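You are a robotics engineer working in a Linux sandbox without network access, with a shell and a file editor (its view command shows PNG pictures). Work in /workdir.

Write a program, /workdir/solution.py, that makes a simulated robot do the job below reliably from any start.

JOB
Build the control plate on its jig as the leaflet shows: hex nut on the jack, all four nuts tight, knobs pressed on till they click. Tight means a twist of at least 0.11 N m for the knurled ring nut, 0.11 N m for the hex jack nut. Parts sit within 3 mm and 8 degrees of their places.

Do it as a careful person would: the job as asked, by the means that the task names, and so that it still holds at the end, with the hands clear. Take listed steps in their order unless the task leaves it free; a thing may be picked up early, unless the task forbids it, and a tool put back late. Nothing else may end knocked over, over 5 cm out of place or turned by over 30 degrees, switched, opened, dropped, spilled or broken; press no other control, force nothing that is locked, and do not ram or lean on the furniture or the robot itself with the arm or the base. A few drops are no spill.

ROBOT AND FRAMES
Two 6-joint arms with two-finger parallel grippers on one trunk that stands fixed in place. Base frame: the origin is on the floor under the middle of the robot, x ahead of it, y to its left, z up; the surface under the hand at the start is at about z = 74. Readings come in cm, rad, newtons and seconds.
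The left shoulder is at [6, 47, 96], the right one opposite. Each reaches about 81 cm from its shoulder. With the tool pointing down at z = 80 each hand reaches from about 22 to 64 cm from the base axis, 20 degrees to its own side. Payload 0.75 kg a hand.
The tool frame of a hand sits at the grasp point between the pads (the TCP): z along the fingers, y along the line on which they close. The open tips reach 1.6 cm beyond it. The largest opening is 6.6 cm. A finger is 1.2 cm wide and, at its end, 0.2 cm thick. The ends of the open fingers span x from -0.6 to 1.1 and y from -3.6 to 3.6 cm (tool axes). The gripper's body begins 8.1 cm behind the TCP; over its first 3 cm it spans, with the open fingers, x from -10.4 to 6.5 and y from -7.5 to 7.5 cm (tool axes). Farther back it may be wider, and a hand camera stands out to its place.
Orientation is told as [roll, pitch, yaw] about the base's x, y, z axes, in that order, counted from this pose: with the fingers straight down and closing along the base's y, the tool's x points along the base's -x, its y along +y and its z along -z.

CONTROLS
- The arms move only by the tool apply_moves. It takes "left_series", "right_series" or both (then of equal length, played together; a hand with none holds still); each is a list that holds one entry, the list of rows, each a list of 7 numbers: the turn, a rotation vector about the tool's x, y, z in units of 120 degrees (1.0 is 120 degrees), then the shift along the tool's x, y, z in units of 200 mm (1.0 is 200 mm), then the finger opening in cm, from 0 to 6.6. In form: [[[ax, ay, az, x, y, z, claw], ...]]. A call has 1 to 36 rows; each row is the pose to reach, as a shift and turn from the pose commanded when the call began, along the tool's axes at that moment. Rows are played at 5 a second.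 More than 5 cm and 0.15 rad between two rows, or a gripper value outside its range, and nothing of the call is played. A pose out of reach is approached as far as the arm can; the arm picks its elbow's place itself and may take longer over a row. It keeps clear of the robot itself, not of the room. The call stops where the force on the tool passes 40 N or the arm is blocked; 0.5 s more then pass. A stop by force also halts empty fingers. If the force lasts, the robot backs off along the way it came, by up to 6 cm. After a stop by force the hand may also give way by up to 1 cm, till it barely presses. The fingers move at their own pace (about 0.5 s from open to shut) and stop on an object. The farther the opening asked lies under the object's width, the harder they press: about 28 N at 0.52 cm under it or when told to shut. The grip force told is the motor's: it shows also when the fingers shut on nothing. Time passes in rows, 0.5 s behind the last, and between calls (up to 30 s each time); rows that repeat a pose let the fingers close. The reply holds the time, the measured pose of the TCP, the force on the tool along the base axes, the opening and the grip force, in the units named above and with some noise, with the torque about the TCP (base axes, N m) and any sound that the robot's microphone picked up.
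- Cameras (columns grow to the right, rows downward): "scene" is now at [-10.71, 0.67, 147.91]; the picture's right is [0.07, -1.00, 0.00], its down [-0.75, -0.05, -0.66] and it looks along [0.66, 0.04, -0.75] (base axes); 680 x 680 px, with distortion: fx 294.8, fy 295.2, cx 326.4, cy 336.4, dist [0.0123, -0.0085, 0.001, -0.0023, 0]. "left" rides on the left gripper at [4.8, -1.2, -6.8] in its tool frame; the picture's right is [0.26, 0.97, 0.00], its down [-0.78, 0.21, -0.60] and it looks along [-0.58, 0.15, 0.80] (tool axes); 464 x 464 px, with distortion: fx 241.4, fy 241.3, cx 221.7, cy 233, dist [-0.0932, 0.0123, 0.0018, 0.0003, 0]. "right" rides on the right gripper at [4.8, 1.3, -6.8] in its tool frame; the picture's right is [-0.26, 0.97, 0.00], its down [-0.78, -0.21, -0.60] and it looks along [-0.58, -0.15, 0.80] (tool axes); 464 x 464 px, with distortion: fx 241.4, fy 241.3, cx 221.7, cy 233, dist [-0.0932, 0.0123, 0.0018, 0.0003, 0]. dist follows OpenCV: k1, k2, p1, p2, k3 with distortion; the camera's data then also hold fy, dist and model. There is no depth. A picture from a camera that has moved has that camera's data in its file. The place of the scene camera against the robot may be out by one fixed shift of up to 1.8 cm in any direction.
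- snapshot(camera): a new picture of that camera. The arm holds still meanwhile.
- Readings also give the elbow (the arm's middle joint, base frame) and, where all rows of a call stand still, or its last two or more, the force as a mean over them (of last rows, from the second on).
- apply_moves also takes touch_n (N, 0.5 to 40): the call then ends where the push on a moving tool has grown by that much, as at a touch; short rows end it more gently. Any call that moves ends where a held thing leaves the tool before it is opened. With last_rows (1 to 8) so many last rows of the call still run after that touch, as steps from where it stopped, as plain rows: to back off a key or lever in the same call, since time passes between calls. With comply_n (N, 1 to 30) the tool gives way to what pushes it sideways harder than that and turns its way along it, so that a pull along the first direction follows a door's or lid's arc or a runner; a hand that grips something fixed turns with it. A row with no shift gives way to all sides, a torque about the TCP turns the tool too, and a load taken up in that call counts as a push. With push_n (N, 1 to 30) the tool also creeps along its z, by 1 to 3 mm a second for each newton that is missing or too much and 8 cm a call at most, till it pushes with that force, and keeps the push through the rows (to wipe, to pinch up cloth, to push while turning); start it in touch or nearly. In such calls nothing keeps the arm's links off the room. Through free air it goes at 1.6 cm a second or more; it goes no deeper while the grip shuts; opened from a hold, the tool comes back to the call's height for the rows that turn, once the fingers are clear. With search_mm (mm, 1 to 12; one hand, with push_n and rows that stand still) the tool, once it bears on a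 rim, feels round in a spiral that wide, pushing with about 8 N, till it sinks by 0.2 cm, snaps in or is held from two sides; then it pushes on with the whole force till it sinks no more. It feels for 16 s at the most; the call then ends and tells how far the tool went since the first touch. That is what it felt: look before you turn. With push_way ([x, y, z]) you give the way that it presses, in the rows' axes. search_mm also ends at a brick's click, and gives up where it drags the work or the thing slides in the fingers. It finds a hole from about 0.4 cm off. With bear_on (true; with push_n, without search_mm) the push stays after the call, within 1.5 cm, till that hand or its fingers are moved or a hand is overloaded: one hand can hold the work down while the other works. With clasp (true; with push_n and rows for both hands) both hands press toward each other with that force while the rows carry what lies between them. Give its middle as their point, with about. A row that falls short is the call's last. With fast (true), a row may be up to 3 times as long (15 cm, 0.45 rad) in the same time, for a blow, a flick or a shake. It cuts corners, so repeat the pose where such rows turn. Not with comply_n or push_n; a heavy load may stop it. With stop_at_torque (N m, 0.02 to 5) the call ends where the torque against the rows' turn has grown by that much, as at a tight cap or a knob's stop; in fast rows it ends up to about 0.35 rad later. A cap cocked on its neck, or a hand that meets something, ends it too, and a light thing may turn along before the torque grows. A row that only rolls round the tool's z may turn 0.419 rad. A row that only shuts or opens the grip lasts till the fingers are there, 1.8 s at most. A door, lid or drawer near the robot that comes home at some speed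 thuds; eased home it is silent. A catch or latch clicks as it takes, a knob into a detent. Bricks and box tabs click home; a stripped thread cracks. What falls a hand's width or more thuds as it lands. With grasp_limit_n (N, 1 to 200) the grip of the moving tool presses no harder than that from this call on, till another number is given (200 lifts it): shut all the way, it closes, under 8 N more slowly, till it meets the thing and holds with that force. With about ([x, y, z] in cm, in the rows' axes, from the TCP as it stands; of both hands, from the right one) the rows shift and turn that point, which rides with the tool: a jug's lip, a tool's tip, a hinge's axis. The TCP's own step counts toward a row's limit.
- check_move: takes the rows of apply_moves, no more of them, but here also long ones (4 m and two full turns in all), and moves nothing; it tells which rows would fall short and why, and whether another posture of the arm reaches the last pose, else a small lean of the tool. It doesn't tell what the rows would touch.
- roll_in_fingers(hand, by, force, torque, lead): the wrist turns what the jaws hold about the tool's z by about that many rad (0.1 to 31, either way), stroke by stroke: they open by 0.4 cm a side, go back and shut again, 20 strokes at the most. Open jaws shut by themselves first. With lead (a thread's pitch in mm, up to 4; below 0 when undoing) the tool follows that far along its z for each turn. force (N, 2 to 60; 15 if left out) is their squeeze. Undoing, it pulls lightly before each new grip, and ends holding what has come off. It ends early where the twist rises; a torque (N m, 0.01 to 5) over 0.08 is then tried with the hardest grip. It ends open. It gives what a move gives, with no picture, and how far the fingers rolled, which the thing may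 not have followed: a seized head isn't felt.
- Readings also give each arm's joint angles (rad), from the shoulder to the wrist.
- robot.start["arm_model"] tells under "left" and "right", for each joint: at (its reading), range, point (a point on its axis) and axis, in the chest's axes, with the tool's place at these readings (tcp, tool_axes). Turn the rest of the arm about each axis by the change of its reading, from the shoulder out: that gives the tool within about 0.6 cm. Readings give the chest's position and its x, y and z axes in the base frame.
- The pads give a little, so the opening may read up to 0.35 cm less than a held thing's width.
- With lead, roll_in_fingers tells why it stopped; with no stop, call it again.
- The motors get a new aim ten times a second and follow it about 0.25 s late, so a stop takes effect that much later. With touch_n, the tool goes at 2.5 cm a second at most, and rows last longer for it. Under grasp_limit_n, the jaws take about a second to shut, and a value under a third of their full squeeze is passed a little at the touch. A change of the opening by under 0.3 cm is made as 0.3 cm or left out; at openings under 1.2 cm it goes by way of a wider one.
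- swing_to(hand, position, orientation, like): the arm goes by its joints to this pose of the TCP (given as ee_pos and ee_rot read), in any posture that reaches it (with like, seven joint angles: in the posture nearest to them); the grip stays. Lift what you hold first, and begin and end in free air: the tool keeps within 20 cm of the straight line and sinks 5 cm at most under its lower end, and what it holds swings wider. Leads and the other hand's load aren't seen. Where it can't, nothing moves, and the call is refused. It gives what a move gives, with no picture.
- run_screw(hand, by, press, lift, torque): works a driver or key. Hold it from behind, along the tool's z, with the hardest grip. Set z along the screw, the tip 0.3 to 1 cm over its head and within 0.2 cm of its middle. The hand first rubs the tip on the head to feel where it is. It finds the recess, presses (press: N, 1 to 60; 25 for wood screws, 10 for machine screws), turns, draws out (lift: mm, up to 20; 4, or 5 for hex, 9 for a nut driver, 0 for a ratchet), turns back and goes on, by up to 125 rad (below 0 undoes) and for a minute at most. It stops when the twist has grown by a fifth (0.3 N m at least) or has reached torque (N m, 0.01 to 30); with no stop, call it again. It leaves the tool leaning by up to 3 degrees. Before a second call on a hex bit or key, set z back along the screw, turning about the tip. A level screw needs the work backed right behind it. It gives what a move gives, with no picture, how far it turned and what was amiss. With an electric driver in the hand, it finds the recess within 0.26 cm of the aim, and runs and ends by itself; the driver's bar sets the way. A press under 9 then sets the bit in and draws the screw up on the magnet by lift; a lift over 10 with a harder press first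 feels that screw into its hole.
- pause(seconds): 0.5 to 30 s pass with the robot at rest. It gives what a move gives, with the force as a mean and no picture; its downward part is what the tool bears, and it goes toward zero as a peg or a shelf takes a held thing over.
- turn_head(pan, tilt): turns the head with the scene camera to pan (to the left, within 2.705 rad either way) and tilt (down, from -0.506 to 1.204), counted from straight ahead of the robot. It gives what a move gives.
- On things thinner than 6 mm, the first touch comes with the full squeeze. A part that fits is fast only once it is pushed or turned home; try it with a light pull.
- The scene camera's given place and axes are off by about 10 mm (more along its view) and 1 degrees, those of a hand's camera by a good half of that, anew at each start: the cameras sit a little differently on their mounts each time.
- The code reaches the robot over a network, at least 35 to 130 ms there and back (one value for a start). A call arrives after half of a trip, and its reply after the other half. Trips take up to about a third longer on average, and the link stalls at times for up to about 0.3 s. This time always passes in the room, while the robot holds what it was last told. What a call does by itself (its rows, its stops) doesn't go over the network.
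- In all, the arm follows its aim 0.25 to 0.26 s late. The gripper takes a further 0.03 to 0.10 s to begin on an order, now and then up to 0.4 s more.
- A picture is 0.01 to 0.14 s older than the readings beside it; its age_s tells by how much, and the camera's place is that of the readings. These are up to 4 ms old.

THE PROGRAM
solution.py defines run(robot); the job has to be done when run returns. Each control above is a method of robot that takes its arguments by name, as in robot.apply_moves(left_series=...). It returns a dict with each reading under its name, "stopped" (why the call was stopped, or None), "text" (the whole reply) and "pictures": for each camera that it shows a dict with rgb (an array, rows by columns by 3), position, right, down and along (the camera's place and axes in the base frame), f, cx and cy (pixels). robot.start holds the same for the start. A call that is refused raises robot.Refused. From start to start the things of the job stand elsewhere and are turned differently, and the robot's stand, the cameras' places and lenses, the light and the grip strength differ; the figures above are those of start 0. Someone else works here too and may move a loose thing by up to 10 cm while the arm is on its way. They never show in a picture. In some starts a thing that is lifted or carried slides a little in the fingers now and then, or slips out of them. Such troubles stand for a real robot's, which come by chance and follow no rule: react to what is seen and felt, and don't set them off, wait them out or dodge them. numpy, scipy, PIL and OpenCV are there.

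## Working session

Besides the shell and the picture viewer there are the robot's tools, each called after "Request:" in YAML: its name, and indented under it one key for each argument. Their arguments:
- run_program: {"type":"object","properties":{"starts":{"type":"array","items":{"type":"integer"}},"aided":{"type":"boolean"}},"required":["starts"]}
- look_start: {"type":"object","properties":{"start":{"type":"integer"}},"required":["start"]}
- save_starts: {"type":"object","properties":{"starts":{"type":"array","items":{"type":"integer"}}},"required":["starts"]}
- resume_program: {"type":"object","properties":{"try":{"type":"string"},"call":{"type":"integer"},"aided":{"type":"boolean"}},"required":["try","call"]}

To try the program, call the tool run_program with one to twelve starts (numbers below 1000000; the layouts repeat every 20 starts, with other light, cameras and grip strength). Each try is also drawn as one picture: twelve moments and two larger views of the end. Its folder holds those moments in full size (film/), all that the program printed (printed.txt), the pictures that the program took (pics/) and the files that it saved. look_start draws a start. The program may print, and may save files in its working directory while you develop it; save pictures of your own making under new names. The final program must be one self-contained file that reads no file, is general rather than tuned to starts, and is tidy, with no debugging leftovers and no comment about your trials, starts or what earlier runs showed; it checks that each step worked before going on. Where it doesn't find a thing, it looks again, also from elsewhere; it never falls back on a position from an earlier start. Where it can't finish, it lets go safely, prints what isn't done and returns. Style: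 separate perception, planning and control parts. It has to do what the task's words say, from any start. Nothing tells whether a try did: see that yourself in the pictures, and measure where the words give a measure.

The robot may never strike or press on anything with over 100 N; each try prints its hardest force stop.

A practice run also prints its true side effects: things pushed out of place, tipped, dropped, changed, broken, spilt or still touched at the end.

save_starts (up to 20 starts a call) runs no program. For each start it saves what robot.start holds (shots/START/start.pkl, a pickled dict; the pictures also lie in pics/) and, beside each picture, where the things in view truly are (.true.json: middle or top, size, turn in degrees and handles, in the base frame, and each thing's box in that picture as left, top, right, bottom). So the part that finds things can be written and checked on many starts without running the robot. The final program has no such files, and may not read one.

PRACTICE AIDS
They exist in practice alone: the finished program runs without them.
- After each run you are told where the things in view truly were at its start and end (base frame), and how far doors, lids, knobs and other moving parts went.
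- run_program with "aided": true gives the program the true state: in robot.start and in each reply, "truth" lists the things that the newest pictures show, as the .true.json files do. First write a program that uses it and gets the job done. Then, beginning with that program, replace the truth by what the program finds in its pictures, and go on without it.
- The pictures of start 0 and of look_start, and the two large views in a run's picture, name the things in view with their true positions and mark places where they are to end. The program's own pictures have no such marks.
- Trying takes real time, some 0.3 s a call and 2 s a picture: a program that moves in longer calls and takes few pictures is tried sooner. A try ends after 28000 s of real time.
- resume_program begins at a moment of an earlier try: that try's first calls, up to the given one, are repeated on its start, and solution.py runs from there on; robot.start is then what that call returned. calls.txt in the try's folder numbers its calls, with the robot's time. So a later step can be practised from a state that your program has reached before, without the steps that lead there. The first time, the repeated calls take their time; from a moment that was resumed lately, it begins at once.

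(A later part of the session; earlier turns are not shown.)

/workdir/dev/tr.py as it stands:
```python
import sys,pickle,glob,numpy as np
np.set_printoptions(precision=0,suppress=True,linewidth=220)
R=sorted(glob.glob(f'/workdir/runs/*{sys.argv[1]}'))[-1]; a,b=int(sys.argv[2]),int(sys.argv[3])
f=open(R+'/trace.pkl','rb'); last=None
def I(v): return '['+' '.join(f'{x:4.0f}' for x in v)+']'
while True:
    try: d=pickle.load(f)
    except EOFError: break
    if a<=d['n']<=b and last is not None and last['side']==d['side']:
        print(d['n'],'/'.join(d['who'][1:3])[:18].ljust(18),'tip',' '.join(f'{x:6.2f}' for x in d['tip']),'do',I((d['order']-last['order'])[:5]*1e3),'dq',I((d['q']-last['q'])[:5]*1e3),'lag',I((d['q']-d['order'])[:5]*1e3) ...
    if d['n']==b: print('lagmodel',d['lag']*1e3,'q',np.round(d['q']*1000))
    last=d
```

View /workdir/v/m.png

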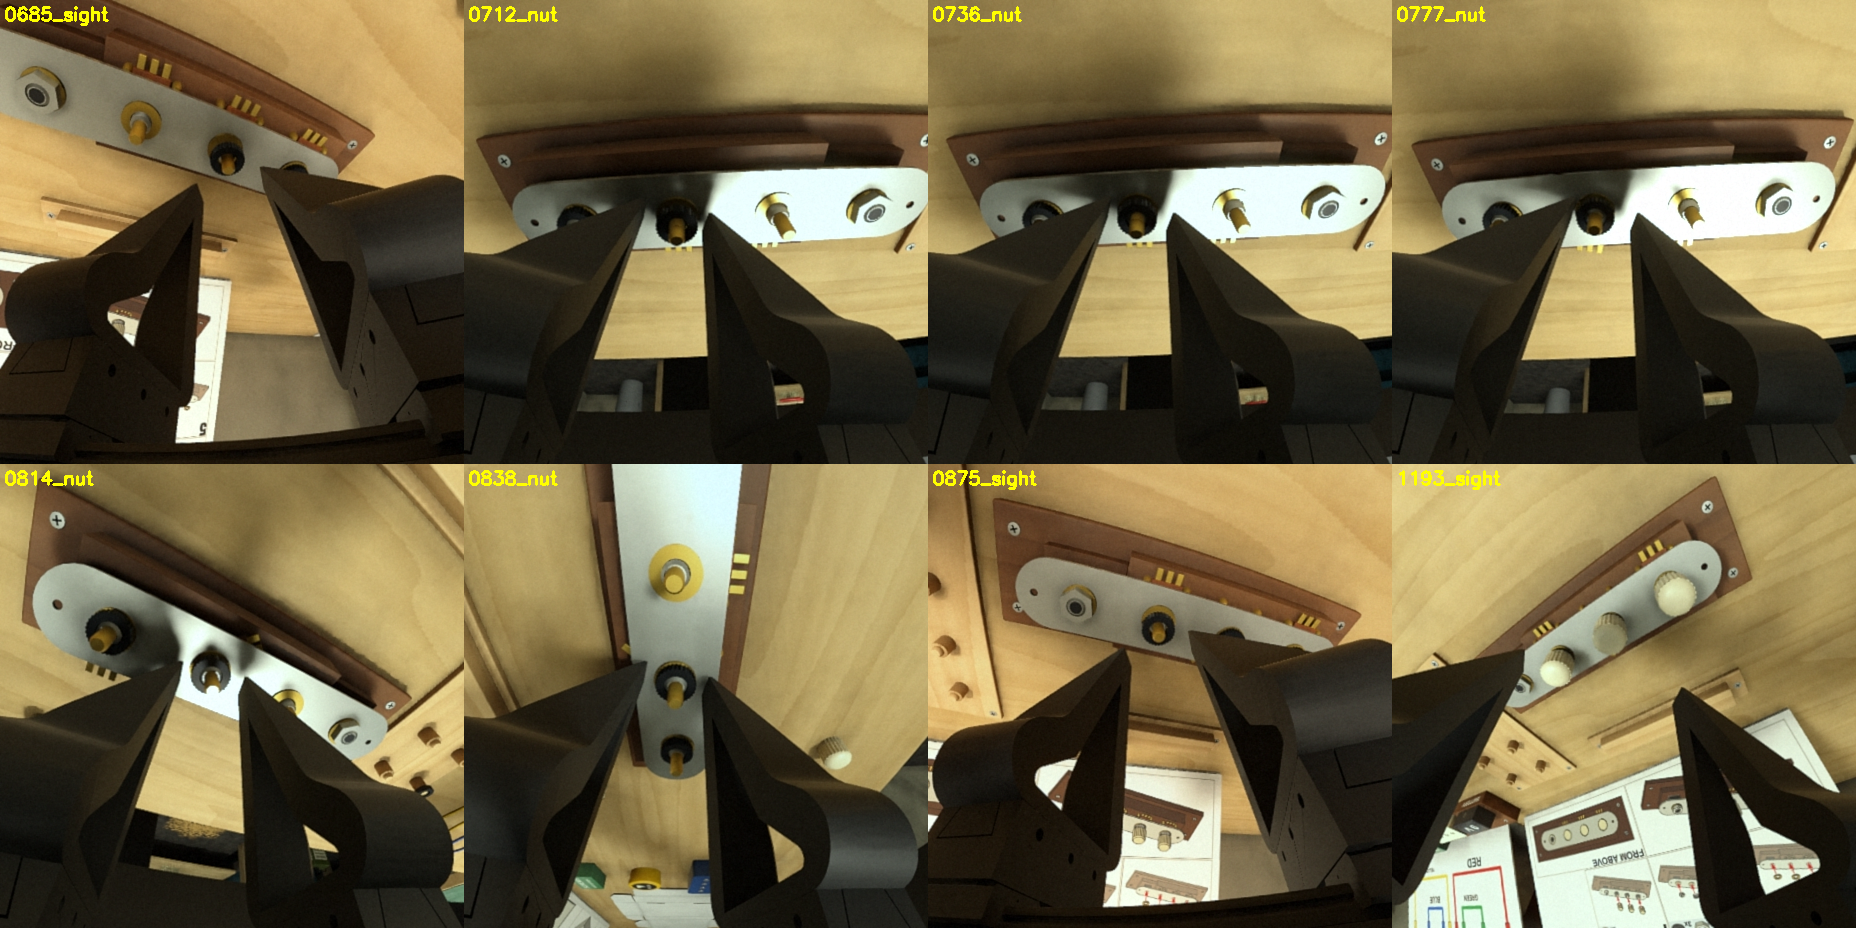

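```bash
cd /workdir; python3 dev/tr.py 045_start188 741 836 | cut -c1-200
```

```text
741 steady/take_nut    tip   0.05   1.91   3.49 do [   0    0    0    0    0] dq [   0   -1    1   -0   -1] lag [   0   34    1   -3    1] u [   1    4   10] F [   4   -3    0] 2.57 
742 clamp/take_nut     tip   0.05   1.91   3.47 do [   0   15    1    0    0] dq [   0    0    0    0   -0] lag [   0   19   -0   -3    0] u [   1   10   10] F [  -8    9    3] 1.56 
743 follow/turn_nut    tip  -0.13   2.12   3.43 do [   0    0    0  -10  -24] dq [   0    6  -11   -7  -12] lag [   1   25  -11    1   13] u [   1   10   10] F [  -2    3    6] 1.56 
744 follow/turn_nut    tip   0.16   2.07   3.49 do [   0    0    0   -4   21] dq [   1   -9   16  -10    6] lag [   1   16    5   -5   -3] u [   1   10   10] F [ -11   11   -0] 1.56 
745 follow/turn_nut    tip   0.10   2.04   3.46 do [   0    0    0    3    2] dq [  -1    3   -5    5    8] lag [   0   19    0   -3    3] u [   1   10   10] F [ -14   14    0] 1.56 
746 steady/screw_down  tip   0.12   2.09   3.53 do [   0  -12    0    0    0] dq [   0   -1    0    2    2] lag [   0   30    0   -2    5] u [   1    4   10] F [  -4    4   -1] 2.57 
747 follow/take_nut    tip   0.04   2.09   3.80 do [   0    0    0    0  -26] dq [   0   -0   -9    3  -19] lag [   0   30   -9    1   12] u [   1    4   10] F [  -3    4    1] 2.57 
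748 follow/take_nut    tip   0.05   1.92   3.73 do [   0    0    0   11   25] dq [   0    2   -1   13   22] lag [   0   32   -9    3    9] u [   1    4   10] F [  -2    3    0] 2.57 
749 follow/take_nut    tip   0.20   1.78   3.95 do [   0    0    0   -3    4] dq [  -0    2  -12   -4    7] lag [   0   34  -21    2   13] u [   1    4   10] F [   7   -7    1] 2.57 
750 nudge/glide        tip  -0.10   2.07   3.48 do [  -0   15    0   -1    8] dq [   0    0   15   -2    1] lag [   0   20   -6    1    5] u [   1   10   10] F [   2   -2    2] 2.57 
751 nudge/glide        tip   0.01   1.95   3.29 do [   0    0   -0    4  -13] dq [  -0    1    5    1  -14] lag [   0   20   -1   -3    4] u [   1   10   10] F [   5   -6    6] 2.59 
752 follow/move        tip  -0.15   2.23   3.28 do [   7  -10    2  -11   10] dq [   2   -5   10   -1    6] lag [  -5   26    6    7    0] u [  10   10   10] F [  -5    4    1] 2.57 
753 follow/move        tip   0.25   2.02   4.16 do [   0   -5   -4   -1    2] dq [   5   -2  -27   -5   15] lag [  -0   29  -17    3   13] u [  10   10   10] F [ -13   15    0] 2.57 
754 nudge/glide        tip   0.08   1.88   3.80 do [  -0    5    0   -9   -1] dq [  -0    4    5  -10   -9] lag [  -0   28  -12    3    5] u [   9   10   10] F [   6   -8    1] 2.57 
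755 nudge/glide        tip  -0.03   1.99   3.90 do [   0    2    0    0    5] dq [   0    6  -15   -1   20] lag [  -0   32  -27    1   20] u [   9   10   10] F [  -8    9    2] 2.57 
756 nudge/glide        tip   0.12   1.95   3.44 do [   0    4   -0    4  -12] dq [   1   -0   15    2  -25] lag [   0   27  -11   -1    7] u [  10   10   10] F [   5   -8    1] 2.57 
757 steady/take_nut    tip   0.09   2.02   3.43 do [   0  -12    0    0    0] dq [   1   -3    6   -1   -1] lag [   1   37   -6   -2    6] u [  10    2   10] F [  -4    5   -0] 2.57 
758 follow/move        tip  -0.11   2.23   3.28 do [  -7    1    4   11    5] dq [  -4   -3   11   11    3] lag [   4   33    0   -1    5] u [   0   10   10] F [  12  -14    4] 2.57 
759 follow/move        tip  -0.03   1.90   4.05 do [  -1   -5   -2    0    1] dq [  -4   -4  -17    3   11] lag [   1   34  -15    2   14] u [   0   10   10] F [  -3    3    0] 2.57 
760 nudge/glide        tip   0.01   1.89   3.82 do [   0    4   -0    3   -4] dq [   0   -1    9    0  -12] lag [   1   30   -6   -2    6] u [   0   10   10] F [   8   -9    0] 2.57 
761 nudge/glide        tip   0.01   1.87   3.75 do [   0    3   -0    3   -2] dq [  -0    2   -2   -0   -0] lag [   1   29   -7   -4    8] u [   0   10   10] F [   5   -6    1] 2.57 
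762 nudge/glide        tip   0.09   1.93   3.86 do [   0    1    0    3   -0] dq [   0   -1   -2    4    3] lag [   1   27  -10   -4   11] u [   1   10   10] F [  -1    1    2] 2.57 
763 nudge/glide        tip   0.12   1.89   3.97 do [  -0    3    0   -5   -1] dq [  -0    3   -9   -0    6] lag [   1   26  -19    2   18] u [   0   10   10] F [ -14   16    0] 2.57 
764 nudge/glide        tip  -0.04   2.04   3.77 do [  -0    3    0   -1    7] dq [   0    4   -2   -1    9] lag [   1   27  -20    2   20] u [   0   10   10] F [ -12   16    0] 2.57 
765 nudge/glide        tip   0.09   1.76   3.62 do [  -0    2   -0   -0  -14] dq [   0    0    5   -5  -20] lag [   1   26  -16   -3   14] u [   0   10   10] F [   2   -4    2] 2.57 
766 steady/take_nut    tip   0.08   1.78   3.48 do [   0  -12    0    0    0] dq [  -0   -2    8    2   -7] lag [   1   36   -8   -1    7] u [   0    0   10] F [   1   -2   -1] 2.57 
767 follow/move        tip  -0.00   2.22   3.31 do [   7   -8    3   -8   11] dq [   6   -3   11   -7    7] lag [  -0   41    1   -1    2] u [  10   10   10] F [  -3    3   -1] 2.57 
768 follow/move        tip  -0.04   2.10   3.71 do [  -7   -5   -2    5    2] dq [  -2   -0  -13    0   13] lag [   5   46  -10   -6   13] u [   0   10   10] F [   5   -4   -2] 2.57 
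769 nudge/glide        tip  -0.11   1.91   3.60 do [  -0    0   -0   -6   -9] dq [  -3    3   -2    1   -5] lag [   1   48  -12    1   17] u [   0   10   10] F [   5   -6   -2] 2.57 
770 nudge/glide        tip   0.02   1.88   3.64 do [   0    0   -0    9   -4] dq [   1   -3    4    2   -7] lag [   2   46   -8   -7   13] u [   0   10   10] F [  -8    8   -2] 2.57 
771 steady/take_nut    tip   0.14   1.84   3.50 do [   0  -12    0    0    0] dq [  -0   -3   11    3  -16] lag [   1   55    3   -3   -3] u [   0    0   10] F [  15  -18   -3] 2.57 
772 clamp/take_nut     tip   0.05   1.85   3.53 do [   0    5    1    0    0] dq [  -1   -5    9   -0   -4] lag [   0   44   11   -3   -7] u [   0   10   10] F [  14  -16   -0] 1.56 
773 follow/turn_nut    tip  -0.06   2.06   4.03 do [   0    0    0   -8  -28] dq [  -0   -3  -11   -3   -6] lag [   0   41   -0    2   16] u [   0   10   10] F [  -8   10   -2] 1.56 
774 follow/turn_nut    tip   0.25   2.01   4.00 do [   0    0    0   -2   19] dq [  -1    3   -4   -5   21] lag [  -1   44   -5   -1   18] u [   0   10   10] F [   0   -1    1] 1.56 
775 follow/turn_nut    tip   0.31   1.90   4.07 do [   0    0    0    2    2] dq [   0   -2    2    2   -3] lag [  -0   42   -3   -1   13] u [   0   10   10] F [ -10   12   -3] 1.56 
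776 steady/screw_down  tip   0.54   1.65   4.35 do [   0  -12    0    0    0] dq [  -0    0  -10    1   -4] lag [  -1   54  -12    0    9] u [   0    0   10] F [   6   -6   -1] 2.57 
778 follow/take_nut    tip  -0.13   2.86   4.31 do [   0    0    0   17   29] dq [   1    1   -2   18   30] lag [   0   55  -14    1   11] u [   0    0   10] F [  -5    6   -3] 2.57 
779 follow/take_nut    tip  -0.33   1.64   4.23 do [   0    0    0  -29  -10] dq [  -0   -1    6  -27  -14] lag [  -0   54   -8    2    8] u [   0    0   10] F [  10  -12   -2] 2.57 
780 follow/take_nut    tip  -0.19   1.58   4.21 do [   0    0    0    0   -5] dq [   1   -2    6   -4   -7] lag [   1   51   -3   -2    6] u [   0    0   10] F [   0   -2   -3] 2.57 
781 nudge/glide        tip   0.35   1.94   4.23 do [   5    8    0   22   -1] dq [   4    2   -4   18   -0] lag [   0   45   -7   -6    6] u [  10   10   10] F [   6   -7    0] 2.57 
782 nudge/glide        tip   0.19   2.07   4.24 do [  -0    5    0  -12    9] dq [   0   -1    1   -2   10] lag [   1   39   -6    4    8] u [   9   10   10] F [   4   -5   -0] 2.57 
783 nudge/glide        tip   0.07   1.84   4.26 do [  -0    6   -0   -7  -13] dq [  -0   -0    0  -11   -5] lag [   1   33   -6   -1   15] u [   9   10   10] F [  -4    4    1] 2.57 
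784 nudge/glide        tip   0.44   1.78   4.25 do [   0    6    0    7   -2] dq [   1   -0    1    8  -14] lag [   2   27   -5    0    4] u [   9   10   10] F [   5   -5    1] 2.57 
785 nudge/glide        tip   0.01   1.89   4.06 do [  -0    6    0  -10   15] dq [  -1    2    3  -10   12] lag [   2   23   -2    1    0] u [   9   10   10] F [   1   -1    1] 2.57 
786 nudge/glide        tip   0.08   1.98   4.05 do [   0    4   -0    8  -10] dq [   0    1   -1    4    1] lag [   2   20   -3   -4   12] u [   9   10   10] F [  -9   10    2] 2.57 
787 nudge/glide        tip   0.16   1.89   3.87 do [  -0    4   -0   -0   -5] dq [  -0    6   -6    1   -3] lag [   2   23   -9   -3   14] u [   9   10   10] F [ -13   15    1] 2.57 
788 nudge/glide        tip   0.23   1.79   3.76 do [  -0    3    0   -4   -0] dq [  -0    1    2    1   -9] lag [   1   20   -7    2    5] u [   9   10   10] F [   1   -0    2] 2.57 
789 steady/take_nut    tip   0.15   1.79   3.64 do [   0  -12    0    0    0] dq [   0    1    3   -3   -1] lag [   1   33   -5   -1    4] u [   9    0   10] F [   8  -10    0] 2.57 
790 clamp/take_nut     tip   0.16   1.80   3.90 do [   0    3    1    0    0] dq [   0   -3   -2    0    5] lag [   1   27   -8   -1    9] u [   9   10   10] F [ -13   14   -1] 1.56 
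791 follow/turn_nut    tip  -0.24   2.23   3.88 do [   0    0    0   -8   -6] dq [  -1    0   -0   -5   -5] lag [   1   27   -8    1   10] u [   9   10   10] F [  -3    2    0] 1.56 
792 follow/turn_nut    tip   0.23   2.15   3.55 do [   0    0    0    3   15] dq [  -0    2    8   -3    0] lag [   1   29   -1   -5   -5] u [   9   10   10] F [   6   -6    2] 1.56 
793 follow/turn_nut    tip   0.23   2.09   3.53 do [   0    0    0    1    1] dq [   0    1   -1    3    2] lag [   1   29   -2   -3   -3] u [   9   10   10] F [  10  -11    2] 1.56 
794 steady/screw_down  tip   0.21   2.19   3.74 do [   0  -12    0    0    0] dq [  -0    0   -8    2   13] lag [   1   42   -9   -1   11] u [   9    0   10] F [ -10   10   -2] 2.57 
795 follow/take_nut    tip  -0.07   2.05   4.04 do [   0    0    0   -6  -25] dq [  -0   -2   -5   -8  -21] lag [   0   39  -14   -3   15] u [   9    0   10] F [ -11   12   -1] 2.57 
796 follow/take_nut    tip   0.00   2.28   3.38 do [   0    0    0   24   24] dq [   0    2   18   26   11] lag [   1   41    4   -1    2] u [   9    0   10] F [  -8    9   -2] 2.57 
797 follow/take_nut    tip   0.09   2.22   3.45 do [   0    0    0   -8    5] dq [  -0   -1   -1   -3    1] lag [   1   41    3    4   -2] u [   9    0   10] F [  11  -13   -1] 2.57 
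798 follow/move        tip   0.32   1.60   4.58 do [  -4    2  -26   -1    3] dq [  -3   -3  -33   -3   13] lag [   3   36   -4    1    8] u [   0   10    0] F [  -4    5   -2] 2.57 
799 nudge/glide        tip   0.19   1.87   4.72 do [   0    9    0    6   17] dq [  -0    1   -7    4   21] lag [   2   28  -11   -0   12] u [   0   10    0] F [ -12   14    0] 2.57 
800 nudge/glide        tip   0.28   1.68   4.46 do [  -0   10    0   -4   -9] dq [  -1    2    4   -1  -16] lag [   2   20   -6    3    4] u [   0   10    0] F [   2   -3    2] 2.57 
801 nudge/glide        tip   0.05   1.96   4.11 do [   0    8    0    5   13] dq [  -0    5    1    2   11] lag [   1   17   -5   -1    3] u [   0   10    0] F [   6   -6    2] 2.57 
802 nudge/glide        tip   0.02   1.99   3.68 do [   0    4   -0    1  -12] dq [   1   10   -5   -2    0] lag [   2   23  -11   -4   14] u [   0   10    0] F [ -12   13    1] 2.57 
803 steady/take_nut    tip   0.08   1.97   3.38 do [   0  -12    0    0    0] dq [  -0   -1   13    1  -17] lag [   2   34    2   -2   -3] u [   0    0    0] F [   4   -4   -1] 2.57 
804 follow/move        tip   0.05   2.14   3.44 do [   6  -23   17   -7   -9] dq [   4   -1   -0   -5    8] lag [  -0   56  -15   -0   14] u [  10    0   10] F [  -7    7   -3] 2.57 
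805 follow/move        tip  -0.01   2.06   3.31 do [  -6   -5    3    5   -2] dq [  -3    1    3    4   -5] lag [   2   62  -15   -1   11] u [   0    0   10] F [   3   -2   -4] 2.57 
806 follow/move        tip  -0.04   2.09   3.28 do [   0    9    2   -4   -0] dq [   0   -6   12   -1   -8] lag [   3   47   -5    2    3] u [   0   10   10] F [   6   -7   -2] 2.57 
807 follow/move        tip  -0.05   2.06   3.55 do [   0   -5   -2    0    2] dq [   0   -3   -3   -3    5] lag [   3   49   -5   -1    6] u [   0   10   10] F [   5   -6   -2] 2.57 
808 nudge/glide        tip   0.10   1.88   3.59 do [   0    0   -0    4   -9] dq [  -0   -2    2    1  -11] lag [   3   47   -3   -4    4] u [   0   10   10] F [  12  -13   -2] 2.57 
809 steady/take_nut    tip   0.16   1.90   3.60 do [   0  -12    0    0    0] dq [  -0   -1    3    3   -3] lag [   2   58   -1   -1    1] u [   0    0   10] F [  15  -17   -3] 2.57 
810 clamp/take_nut     tip   0.12   1.87   3.61 do [   0    6    1    0    0] dq [  -0   -5    9   -2   -7] lag [   2   47    7   -2   -6] u [   0   10   10] F [  15  -18    0] 1.56 
811 follow/turn_nut    tip   0.07   1.98   4.25 do [   0    0    0   -7  -29] dq [  -0   -1  -20   -3   -3] lag [   2   46  -12    1   19] u [   0   10   10] F [  10  -10    5] 1.56 
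812 follow/turn_nut    tip   0.16   1.99   4.17 do [   0    0    0   -4   20] dq [  -1   -6   15  -12   10] lag [   0   40    2   -7   10] u [   0   10   10] F [ -11   13   -2] 1.56 STOP
813 steady/screw_down  tip   0.23   1.98   4.21 do [  -0   -8    3   -7    6] dq [  -0    2   -4    2    2] lag [   0   49   -5    2    6] u [   5    5    5] F [ -10   12   -1] 2.57 
815 follow/take_nut    tip   0.05   2.16   4.09 do [   0    0    0   28   -9] dq [  -0   -2    8   24  -21] lag [   0   47    3   -2   -6] u [   5    5    5] F [   2   -2   -1] 2.57 
816 follow/take_nut    tip   0.08   1.93   4.22 do [   0    0    0   -9   25] dq [  -0    3  -10   -5   32] lag [   0   50   -7    2    1] u [   5    5    5] F [   6   -9    1] 2.57 
817 nudge/glide        tip   0.15   1.87   4.23 do [   0    7   -0    4  -13] dq [   1   -2    3   -2   -6] lag [   1   41   -4   -3    9] u [   5   10    5] F [  -6    7    1] 2.57 
818 nudge/glide        tip   0.22   1.76   4.21 do [   0    6   -0    0   -5] dq [  -1    1   -2    1   -5] lag [   0   37   -6   -2    8] u [   5   10    5] F [  -7    9    1] 2.57 
819 nudge/glide        tip   0.23   1.75   4.08 do [   0    5    0    1    7] dq [   0    3   -1    0   -2] lag [   0   34   -7   -3    0] u [   5   10    5] F [   2   -1    2] 2.57 
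820 nudge/glide        tip   0.08   1.92   3.74 do [   0    4    0    1    3] dq [  -0   11  -11    0   15] lag [  -0   42  -18   -3   11] u [   5   10    5] F [  -5    6    2] 2.57 
821 nudge/glide        tip   0.21   1.89   3.46 do [   0    1   -0    1  -10] dq [   0   -2   14    3  -20] lag [  -0   38   -4   -1    1] u [   5   10    5] F [   6   -6    1] 2.57 
822 follow/move        tip   0.20   1.88   3.77 do [   5   -8  -32  -13   21] dq [   3    0  -11   -9   14] lag [  -2   47   16    3   -6] u [  10   10    0] F [  -6    6    0] 2.57 
823 nudge/glide        tip   0.22   1.87   3.81 do [  -0    2    0   -2   -0] dq [   0   -0   -1   -1    0] lag [  -1   45   15    4   -5] u [  10   10    0] F [  -7   10   -0] 2.57 
824 nudge/glide        tip   0.33   1.64   4.31 do [  -0    3    0   -2    0] dq [   1   -3  -12   -6    5] lag [  -0   40    4   -0   -1] u [  10   10    0] F [ -11   14   -1] 2.57 
825 steady/take_nut    tip   0.55   1.42   5.03 do [   0  -12    0    0    0] dq [   0    1  -27    0   16] lag [  -0   53  -23   -0   15] u [  10    0    0] F [   2   -3    1] 2.57 
826 follow/move        tip   0.44   1.53   5.24 do [   0  -12  -32    0   33] dq [   0   -3   -2   -0   12] lag [  -0   63    7   -0   -5] u [  10    0    0] F [  10  -10   -2] 2.57 
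827 nudge/glide        tip   0.37   1.67   5.18 do [   0   19    0    0    9] dq [   1    1   -0   -0    6] lag [   1   45    6   -1   -8] u [  10   10    0] F [   7   -8    1] 2.57 
828 nudge/glide        tip   0.29   1.71   5.10 do [  -0   15    0   -2    2] dq [   0    2   -1   -2    4] lag [   1   32    5   -1   -6] u [  10   10    0] F [  -7    8    1] 2.57 
829 nudge/glide        tip   0.18   1.86   4.21 do [   0   14    0    0   -7] dq [  -1   20  -10    2    4] lag [   0   37   -4    1    4] u [  10   10    0] F [  -5    7    0] 2.57 
830 nudge/glide        tip   0.16   1.86   3.85 do [  -0    5    0   -0   -3] dq [  -0    3    6   -0   -9] lag [  -0   35    2    1   -2] u [  10   10    0] F [ -12   13    1] 2.57 
831 nudge/glide        tip   0.20   1.80   3.83 do [   0    3    0    3   -2] dq [   0    3   -5   -1    0] lag [   0   34   -3   -3    0] u [  10   10    0] F [   0   -0    3] 2.57 
832 nudge/glide        tip   0.20   1.85   3.62 do [   0    3    0    1    3] dq [  -0    4   -2    2   -0] lag [   0   36   -5   -2   -2] u [  10   10    0] F [   0   -0    2] 2.57 
833 steady/take_nut    tip   0.08   2.00   3.63 do [   0  -12    0    0    0] dq [   0   -2    3    0    7] lag [   0   46   -2   -2    5] u [  10    0    0] F [ -12   13    1] 2.57 
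834 clamp/take_nut     tip   0.04   1.98   3.65 do [   0    5    1    0   -0] dq [  -0   -5    9   -1   -6] lag [  -0   37    6   -3   -1] u [  10   10    2] F [ -14   14    0] 1.56 
835 follow/turn_nut    tip   0.05   1.91   3.63 do [   0    0    0    9  -16] dq [  -0    5   -9    2    2] lag [  -0   42   -3  -10   16] u [  10   10    2] F [   5   -7    3] 1.56 STOP
836 follow/turn_nut    tip   0.01   1.87   3.60 do [  -1   -6   -2   -5    7] dq [  -0   -2    5    1   -7] lag [   0   46    4   -4    2] u [   5    5    5] F [   9  -12    4] 1.56 
lagmodel [[-2. 46. -8. -2.  1. -3.]
 [ 3. 49.  6.  2.  8.  2.]] q [ -857.  -239.   374.    -1.  1427. -2185.]
```

```bash
cd /workdir; cat solution.py; wc -l src/*.py; cat dev/opts.py; cat dev/resume.json; cat src/5_arm.py
```

```text
import sys; sys.path.insert(0,'/workdir/dev')
from jit import run
    19 src/0_dev.py
   186 src/1_geometry.py
   201 src/2_models.py
   167 src/3_view.py
   372 src/4_find.py
   393 src/5_arm.py
   155 src/6_see.py
   305 src/7_plan.py
   715 src/8_job.py
  2513 total
from harness import *
import main
def stop(s,task,step,job): return time.time()-main.T0>75*60
def before(s,job): pass
def after(s,job): pass
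{"147":"/workdir/runs/035_start147/ck0540.pkl","150":"/workdir/runs/035_start150/ck0449.pkl","132":"/workdir/runs/034_start132/ck0467.pkl","155":"/workdir/runs/035_start155/ck0198.pkl","144":"/workdir/runs/035_start144/ck0323.pkl","120":"/workdir/runs/032_start120/ck0192.pkl"}

# ============================================================ control: one arm

FLANGE = np.array([[0, 0, 1.0], [0, 1, 0], [-1, 0, 0]])
FINGERS_DOWN = np.diag([-1.0, 1, -1])
JOINT_AXES = (UP, Y_AXIS, Y_AXIS, X_AXIS, Y_AXIS, X_AXIS)
FULL_OPEN = 6.6
SOFTNESS = np.array([0, 1, 0.9, 2.5, 2.3, 0])
CREEP = 0.04                                # how far a hand that has come down sinks on in one call
LEARNING = (0.4, 0.6, 0.3, 0.3, 0.3, 0.3)
SURE_PLAY = (0.7, 0.9, 0.7, 0.7, 0.7, 0.7)


class Linkage:
    """The arm's kinematics. Joints: waist, shoulder, elbow bend, forearm roll, wrist pitch, wrist roll."""

    def __init__(self, model, chest):
        points = np.array(model["point"], float)
        self.shoulder = points[1] + chest
        self.upper, self.fore = norm(points[3] - points[1]), norm(points[5] - points[3])
        self.hand = norm(model["tcp"] - points[5])
        self.reach = np.sqrt(self.upper ** 2 + self.fore ** 2 + 2 * self.upper * self.fore * np.cos(0.39))
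        rise = np.arcsin((points[3, 2] - points[1, 2]) / self.upper)
        if (points[3] - points[1])[:2] @ (points[5] - points[1])[:2] < 0:
            rise = np.pi - rise
        self.lowest = model["range"][1][1] - model["at"][1] - rise
        self.roll_limit = model["range"][6][1]

    def chain(self, q):
        """Tool pose, and the axis and a point of each joint."""
        R, at, axes, points = np.eye(3), self.shoulder, [], []
        for axis, angle, length in zip(JOINT_AXES, q, (0, self.upper, self.fore, 0, 0, self.hand)):
            axes.append(R @ axis)
            points.append(at)
            R = R @ turn(axis * angle)
            at = at + R[:, 0] * length
        return pose(at, R @ FLANGE), np.array(axes), np.array(points)

    def tool(self, q):
        return self.chain(q)[0]

    def joints(self, T):
        """Joint angles for a tool pose or a stack of them; beyond reach the elbow is straight."""
        wrist = T[..., :3, 3] - self.hand * T[..., :3, 2] - self.shoulder
        waist = np.arctan2(wrist[..., 1], wrist[..., 0])
        cosine = ((wrist * wrist).sum(-1) - self.upper ** 2 - self.fore ** 2) / (2 * self.upper * self.fore)
        bend = np.arccos(np.clip(cosine, -1, 1))
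        shoulder = (-np.arctan2(wrist[..., 2], norm(wrist[..., :2], axis=-1))
                    - np.arctan2(self.fore * np.sin(bend), self.upper + self.fore * np.cos(bend)))
        forearm = Rotation.from_euler("ZY", np.c_[waist.ravel(), (shoulder + bend).ravel()]).as_matrix()
        M = forearm.reshape(waist.shape + (3, 3)).swapaxes(-1, -2) @ T[..., :3, :3] @ FLANGE.T
        return np.stack([waist, shoulder, bend, np.arctan2(M[..., 1, 0], -M[..., 2, 0]),
                         np.arccos(np.clip(M[..., 0, 0], -1, 1)), np.arctan2(M[..., 0, 1], M[..., 0, 2])], -1)

    def slack(self, q):
        """The smallest angle left to a limit or a singular posture."""
        _, shoulder, bend, forearm, pitch, roll = np.moveaxis(q, -1, 0)
        return np.min([self.lowest - 0.04 - shoulder, (bend - 0.36) / 2, 2.7 - bend, 1.5 - abs(forearm),
                       pitch - 0.3, 2.1 - pitch, self.roll_limit - 0.12 - abs(roll)], axis=0)


class Calibration:
    """Kalman filter for where the arm truly is: its base, its joints' zeros and its camera's mount."""

    SIGHTING = np.diag(np.square([0.02] * 3 + [0.0008] * 3))

    def __init__(self, linkage, base, mount):
        self.linkage, self.base, self.mount = linkage, base, mount.copy()
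        self.zeros = np.zeros(6)
        self.spread = np.diag(np.square([2.0, 2.0, 0.7, 0.006, 0.006, 0.05]
                                        + [0.02, 0.012, 0.012, 0.045, 0.04, 0.055] + [0.45] * 3 + [0.008] * 3))

    def tool(self, q):
        return self.base @ self.linkage.tool(q + self.zeros)

    def joints(self, T):
        return self.linkage.joints(inverse(self.base) @ T) - self.zeros

    def rates(self, q, pivot):
        """The twist of the camera about pivot for each unit of each unknown."""
        tool, axes, points = self.linkage.chain(q + self.zeros)
        axes, points, camera = axes @ self.base[:3, :3].T, carry(self.base, points), self.base @ tool @ self.mount
        frame = (self.base @ tool)[:3, :3].T

        def spins(directions, through):
            return np.c_[np.cross(directions, pivot - through), directions]

        def slides(directions):
            return np.c_[directions, np.zeros((3, 3))]

        return np.vstack([slides(np.eye(3)), spins(np.eye(3), np.zeros(3)), spins(axes, points),
                          slides(frame), spins(frame, camera[:3, 3])]).T

    def doubt(self, q, pivot):
        J = self.rates(q, pivot)
        return J @ self.spread @ J.T + self.SIGHTING

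    def absorb(self, J, error, noise):
        gain = self.spread @ J.T @ np.linalg.inv(J @ self.spread @ J.T + noise)
        step = gain @ error
        self.spread = self.spread - gain @ J @ self.spread
        self.spread = (self.spread + self.spread.T) / 2
        self.base = twist(step[:6], np.zeros(3)) @ self.base
        self.zeros = self.zeros + step[6:12]
        self.mount = twist(step[12:], self.mount[:3, 3]) @ self.mount

    def learn_camera(self, q, camera, information, pivot):
        """Take in a measured camera pose."""
        self.spread[:3, :3] += np.eye(3) * 0.012 ** 2
        noise = np.linalg.inv(information + 1e-3 * np.eye(6)) + self.SIGHTING
        error = untwist(camera @ inverse(self.tool(q) @ self.mount), pivot)
        self.absorb(self.rates(q, pivot), error, noise)

    def learn_mount(self, mount, information):
        """Take in a measured pose of the camera in the tool frame."""
        noise = np.linalg.inv(information + 1e-3 * np.eye(6)) + self.SIGHTING / 2
        self.absorb(np.eye(18)[12:], untwist(mount @ inverse(self.mount), self.mount[:3, 3]), noise)


class Arm:
    """Moves one arm in the work frame, making up for the friction of its joints."""

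    def __init__(self, robot, side):
        self.robot, self.side = robot, side
        self.linkage = Linkage(robot.start["arm_model"][side], np.array(robot.start["chest position"]))
        self.clicks = 0                 # how many have been heard
        self.take(robot.start)
        self.told_mount = inverse(self.linkage.tool(self.q)) @ View(robot.start["pictures"][side]).told
        self.cal = Calibration(self.linkage, np.eye(4), self.told_mount)
        self.order = self.q.copy()      # the joint angles last commanded
        self.in_step = False            # whether that order is known exactly
        self.claw = FULL_OPEN
        # How far each joint stays off its order after it has moved up (row 0) or down (row 1).
        self.lag = np.array([[-2, 4, -4, -3, -3, -5], [2, 45, 9, 3, 6, 5]]) * 1e-3
        self.play_used = np.full(6, 0.5)    # 1 where a joint is about to move up, 0 where down

    def take(self, reply):
        R = Rotation.from_euler("xyz", reply[self.side + "_ee_rot"]).as_matrix() @ FINGERS_DOWN
        self.q = self.linkage.joints(pose(reply[self.side + "_ee_pos"], R))
        self.opening = reply[self.side + "_width"]
        self.force = np.array(reply[self.side + "_force"])
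        self.moment = np.array(reply[self.side + "_moment"])
        self.reply = reply
        self.clicks += "snap" in reply["text"] or "click" in reply["text"]
        TEXT(self.side, reply)

    @property
    def tool(self):
        return self.cal.tool(self.q)

    def slack(self, T):
        return self.linkage.slack(self.cal.joints(T))

    @property
    def tip(self):
        return carry(self.tool, TIP)

    @property
    def shoulder(self):
        return carry(self.cal.base, self.linkage.shoulder)

    def wrist(self, T):
        return T[:3, 3] - self.linkage.hand * T[:3, 2]

    def beyond_reach(self, T):
        """The level way by which the wrist lies too far out for a tool pose, zero if it does not."""
        out = self.wrist(T) - self.shoulder
        return unit(out * [1, 1, 0]) * max(0, norm(out[:2]) - np.sqrt(self.linkage.reach ** 2 - out[2] ** 2))

    def call(self, control, **arguments):
        try:
            return getattr(self.robot, control)(**arguments)
        except self.robot.Refused as refusal:
            raise Trouble(f"a move was refused: {refusal}") from None

    def snapshot(self):
        view = View(self.robot.snapshot(camera=self.side)["pictures"][self.side])
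        view.q, view.opening = self.q, self.opening
        self.locate(view)
        return view

    def locate(self, view):
        """Set a view's camera and fingers from the calibration."""
        view.tool = self.cal.tool(view.q)
        view.T = view.tool @ self.cal.mount
        view.screens = fingers_at(view.tool, view.opening)

    def play(self, orders, claw=None, **options):
        """Command a list of joint angles, one for each row."""
        self.claw = self.claw if claw is None else float(np.clip(claw, 0, FULL_OPEN))
        poses, last = [], self.order
        for order in orders:
            step = untwist(inverse(self.linkage.tool(last)) @ self.linkage.tool(order), np.zeros(3))
            swing = max(norm(step[3:]), abs(order - last).max())
            parts = int(max(norm(step[:3]) / 4.2, swing / (0.4 if options.get("fast") else 0.135))) + 1
            poses += [last + (order - last) * (k + 1) / parts for k in range(parts)]
            last = order
        while poses:
            back, rows = inverse(self.linkage.tool(self.order)), []
            for order in poses[:36]:
                step = untwist(back @ self.linkage.tool(order), np.zeros(3))
                if rows and norm(step[3:]) > 2.6:
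                    break
                rows.append([*map(float, step[3:] / deg(120)), *map(float, step[:3] / 20), self.claw])
            reply = self.call("apply_moves", **{self.side + "_series": [rows]}, **options)
            band = np.maximum(self.lag[1] - self.lag[0], 2e-3) * SURE_PLAY
            for order in poses[:len(rows)]:
                self.play_used, self.order = np.clip(self.play_used + (order - self.order) / band, 0, 1), order
            poses = poses[len(rows):]
            self.take(reply)
            if reply["stopped"]:
                self.lose_step()
                return reply["stopped"]
        return None

    def lose_step(self):
        """Guess the order, after the robot has changed it by itself."""
        self.order, self.play_used, self.in_step = self.q - self.lag.mean(0), np.full(6, 0.5), False

    def swing(self, q):
        """Go to joint angles by an absolute order, so that the commanded pose is known exactly."""
        T = self.linkage.tool(q)
        angles = Rotation.from_matrix(T[:3, :3] @ FINGERS_DOWN).as_euler("xyz")
        reply = self.call("swing_to", hand=self.side, position=T[:3, 3].tolist(), orientation=angles.tolist())
        self.take(reply)
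        self.lose_step()
        if not reply["stopped"]:
            self.order, self.in_step = q.copy(), True
        self.check(reply["stopped"])

    def path(self, goals, pace, fast=False, q=None):
        """Joint angles along straight lines of the tool through the goals."""
        route, q = [], self.q if q is None else q
        for goal in goals:
            start, end = self.cal.tool(q), self.cal.joints(goal)
            if self.linkage.slack(end) < -0.05:
                raise Trouble("out of reach")
            count = int(max(norm(goal[:3, 3] - start[:3, 3]) / pace, norm(goal[:3, 2] - start[:3, 2]) / 0.08,
                            abs(end[5] - q[5]) / (0.35 if fast else 0.125))) + 1
            for share in np.arange(1, count + 1) / count:
                axis = unit(start[:3, 2] + share * (goal[:3, 2] - start[:3, 2]))
                side = unit(np.cross(axis, X_AXIS))
                joints = self.cal.joints(pose(start[:3, 3] + share * (goal[:3, 3] - start[:3, 3]),
                                              np.c_[np.cross(side, axis), side, axis]))
                joints[5] = q[5] + share * (end[5] - q[5])
                route.append(joints)
            q = end
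        return route

    def orders(self, route):
        """The orders for a route, each joint ahead by its lag, and the way that each joint moves last."""
        at, order, heading, orders = self.q, self.order, np.zeros(6), []
        for q in route:
            moves = abs(q - at) > 6e-4
            heading = np.where(moves, np.sign(q - at), heading)
            order = np.where(moves, q - np.where(heading > 0, *self.lag), order)
            at = np.where(moves, q, at)
            orders.append(order)
        return orders, heading

    def follow(self, route, claw=None, free=True, **options):
        """Run through joint angles; in free air, learn the joints' lags."""
        start, (orders, heading) = self.q, self.orders(route)
        stopped = self.play(orders + orders[-1:], claw, **options)
        if free and self.in_step:
            for j in np.flatnonzero(heading):
                row, gone = int(heading[j] < 0), (self.q[j] - start[j]) * heading[j]
                lag = self.q[j] - self.order[j]
                if abs(gone) > 2e-3 or (self.lag[row, j] - lag) * heading[j] > 0:
                    self.lag[row, j] += np.clip(LEARNING[j] * (lag - self.lag[row, j]), -0.005, 0.005)
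        return stopped

    def move(self, *goals, claw=None, pace=2.5, **options):
        """Go through tool poses in free air."""
        self.check(self.follow(self.path(goals, pace, options.get("fast")), claw, **options))

    def steps(self, shift, point=TIP):
        """Joint steps for a small shift of a point of the tool, by the shoulder and the light wrist joints."""
        tool, axes, points = self.linkage.chain(self.q + self.cal.zeros)
        rates = np.cross(axes, carry(tool, point) - points) @ self.cal.base[:3, :3].T
        ease = np.array([0.1, 1, 0.1, 1, 1, 0])
        return ease * (np.linalg.pinv(rates.T * ease) @ shift)

    def taken_up(self, step):
        """The order at which the joints are just about to follow a step."""
        band = (self.lag[1] - self.lag[0]) * SURE_PLAY
        ahead = np.minimum(band * (1 - self.play_used), np.maximum(self.q - self.order - self.lag[0] + 1.5e-3, 0))
        return self.order + np.where(step > 4e-4, ahead, 0) - np.where(step < -4e-4, band * self.play_used, 0)

    def nudge(self, shift, point=TIP):
        """Shift the tool a little from where it is."""
        step, count = self.steps(shift, point), int(norm(shift) / 0.2) + 1
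        if shift[2] < 0.1:
            step[1] = max(step[1], 0)
        order = self.taken_up(step)
        self.check(self.play([order + step * min(1, (k + 1) / count) for k in range(count + 1)]))

    def glide(self, goal, point=TIP, sideways=0.08, over=0.07, under=0.14):
        """Come down until a point of the tool is where the goal puts it; tells what is left."""
        for left in range(8, -1, -1):
            miss = carry(goal, point) - carry(self.tool, point)
            drop = -miss[2]
            aligned = norm(miss[:2]) < sideways * (1 + 0.2 * max(0, 5 - left))
            too_low = drop < -under and left > 2
            if left == 0 or aligned and drop < over and not too_low:
                note('glide', 8 - left, miss)
                return miss
            if too_low:
                self.move(shifted(self.tool, UP * (1.2 - drop)), shifted(goal, UP * 0.5), pace=0.5)
            else:
                share = 1.0 if drop < 0.3 and (aligned or left < 4) else 0.6
                self.nudge(np.r_[miss[:2], -max(drop * share - CREEP, 0)], point)

    def sink(self, goal, point=TIP, firmness=0.45, pace=0.25):
        """Come down to a goal until the tool bears lightly on something; tells how high over the goal it is."""
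        def miss():
            return carry(goal, point) - carry(self.tool, point)

        owed = 0.0
        for _ in range(14):
            left = -miss()[2]
            if left < 0.08 or owed > firmness:
                break
            step = min(left, pace + 0.15 * (owed < 0.05 and left > 0.6))
            self.nudge(np.r_[miss()[:2], -step], point)
            owed = max(0, owed + step - left - miss()[2])
        note('sink', _, owed, miss(), self.force)
        return -miss()[2]

    def relax(self, claw=None):
        """Stop pressing on whatever the tool touches."""
        self.check(self.play([self.q - self.lag.mean(0)] * 2, claw))
        self.play_used[:] = 0.5

    def steady(self, claw=None):
        """Ease the shoulder off, so that the tool neither creeps nor bears down."""
        order = self.order.copy()
        order[1] -= 0.012 * (self.play_used[1] > 0.6)
        self.check(self.play([order] * 2, claw))

    def bearing(self, depth):
        """The joint steps that press straight down, as hard as a spring sunk by depth."""
        tool, axes, points = self.linkage.chain(self.q + self.cal.zeros)
        levers = -np.cross(axes, carry(tool, TIP) - points)[:, 2]
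        step = levers * SOFTNESS
        return step * depth / (step @ levers)

    def wiggle(self, radius, depth, spin=0.0, turns=3):
        """Bear down while the wrist leads the tool round a widening spiral."""
        down = self.bearing(depth)
        order, share = self.taken_up(down * [0, 1, 0, 0, 0, 0]) + down, np.arange(1, 11 * turns + 1) / (11 * turns)
        size, phase = (0.08 + radius * share) / 21.5, 2 * np.pi * turns * share
        orders = np.tile(order, (len(share), 1))
        orders[:, 3:] += np.c_[size * np.sin(phase), size * np.cos(phase), spin * np.sin(phase * 5 / 3)]
        self.check(self.play([*orders, order, order]))

    def wipe(self, shift):
        """Feel down to what lies under the tool, and bear on it lightly through a level shift."""
        step = self.steps(shift)
        orders = [self.order + step * share for share in np.clip(np.arange(-8, 21) / 16, 0, 1.15)]
        self.play(orders, push_n=5, push_way=(-self.tool[2, :3]).tolist())
        self.lose_step()

    def circling(self, pivot, arc, pace, sway):
        """A route that turns the tool round an upright axis while shoulder and elbow rest.

        The wrist sways sideways by up to sway, to keep the fingers level where the tool has to lean."""
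        start, route = self.tool, []
        out = unit((pivot - self.shoulder) * [1, 1, 0])
        side, behind = np.cross(UP, out), pivot - self.wrist(start)
        for angle in np.linspace(0, arc, int(abs(arc) / pace) + 2)[1:]:
            T, q = twist(np.r_[0, 0, 0, UP * angle], pivot) @ start, self.q.copy()
            if sway:
                offset = np.clip((behind @ out) * (T[:3, 1] @ out) / max(T[:3, 1] @ side, 0.01), -sway, sway)
                q[0] += (offset + behind @ side) / ((pivot - behind - self.shoulder) @ out)
            wrist = self.wrist(self.cal.tool(q))
            R = turn(np.cross(unit(pivot - self.wrist(T)), unit(pivot - wrist))) @ T[:3, :3]
            route.append(self.cal.joints(pose(wrist + self.linkage.hand * R[:, 2], R)))
        return route

    def clamp(self, depth):
        """Shut the fingers, then bear down."""
        down = self.bearing(depth)
        self.play([self.order, self.taken_up(down * [0, 1, 0, 0, 0, 0]) + down], 0)

    @staticmethod
    def check(stopped):
        if stopped:
            raise Trouble("the arm was stopped")

    def grip(self, opening):
        """Move the fingers alone."""
        self.play([self.order], opening)
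```

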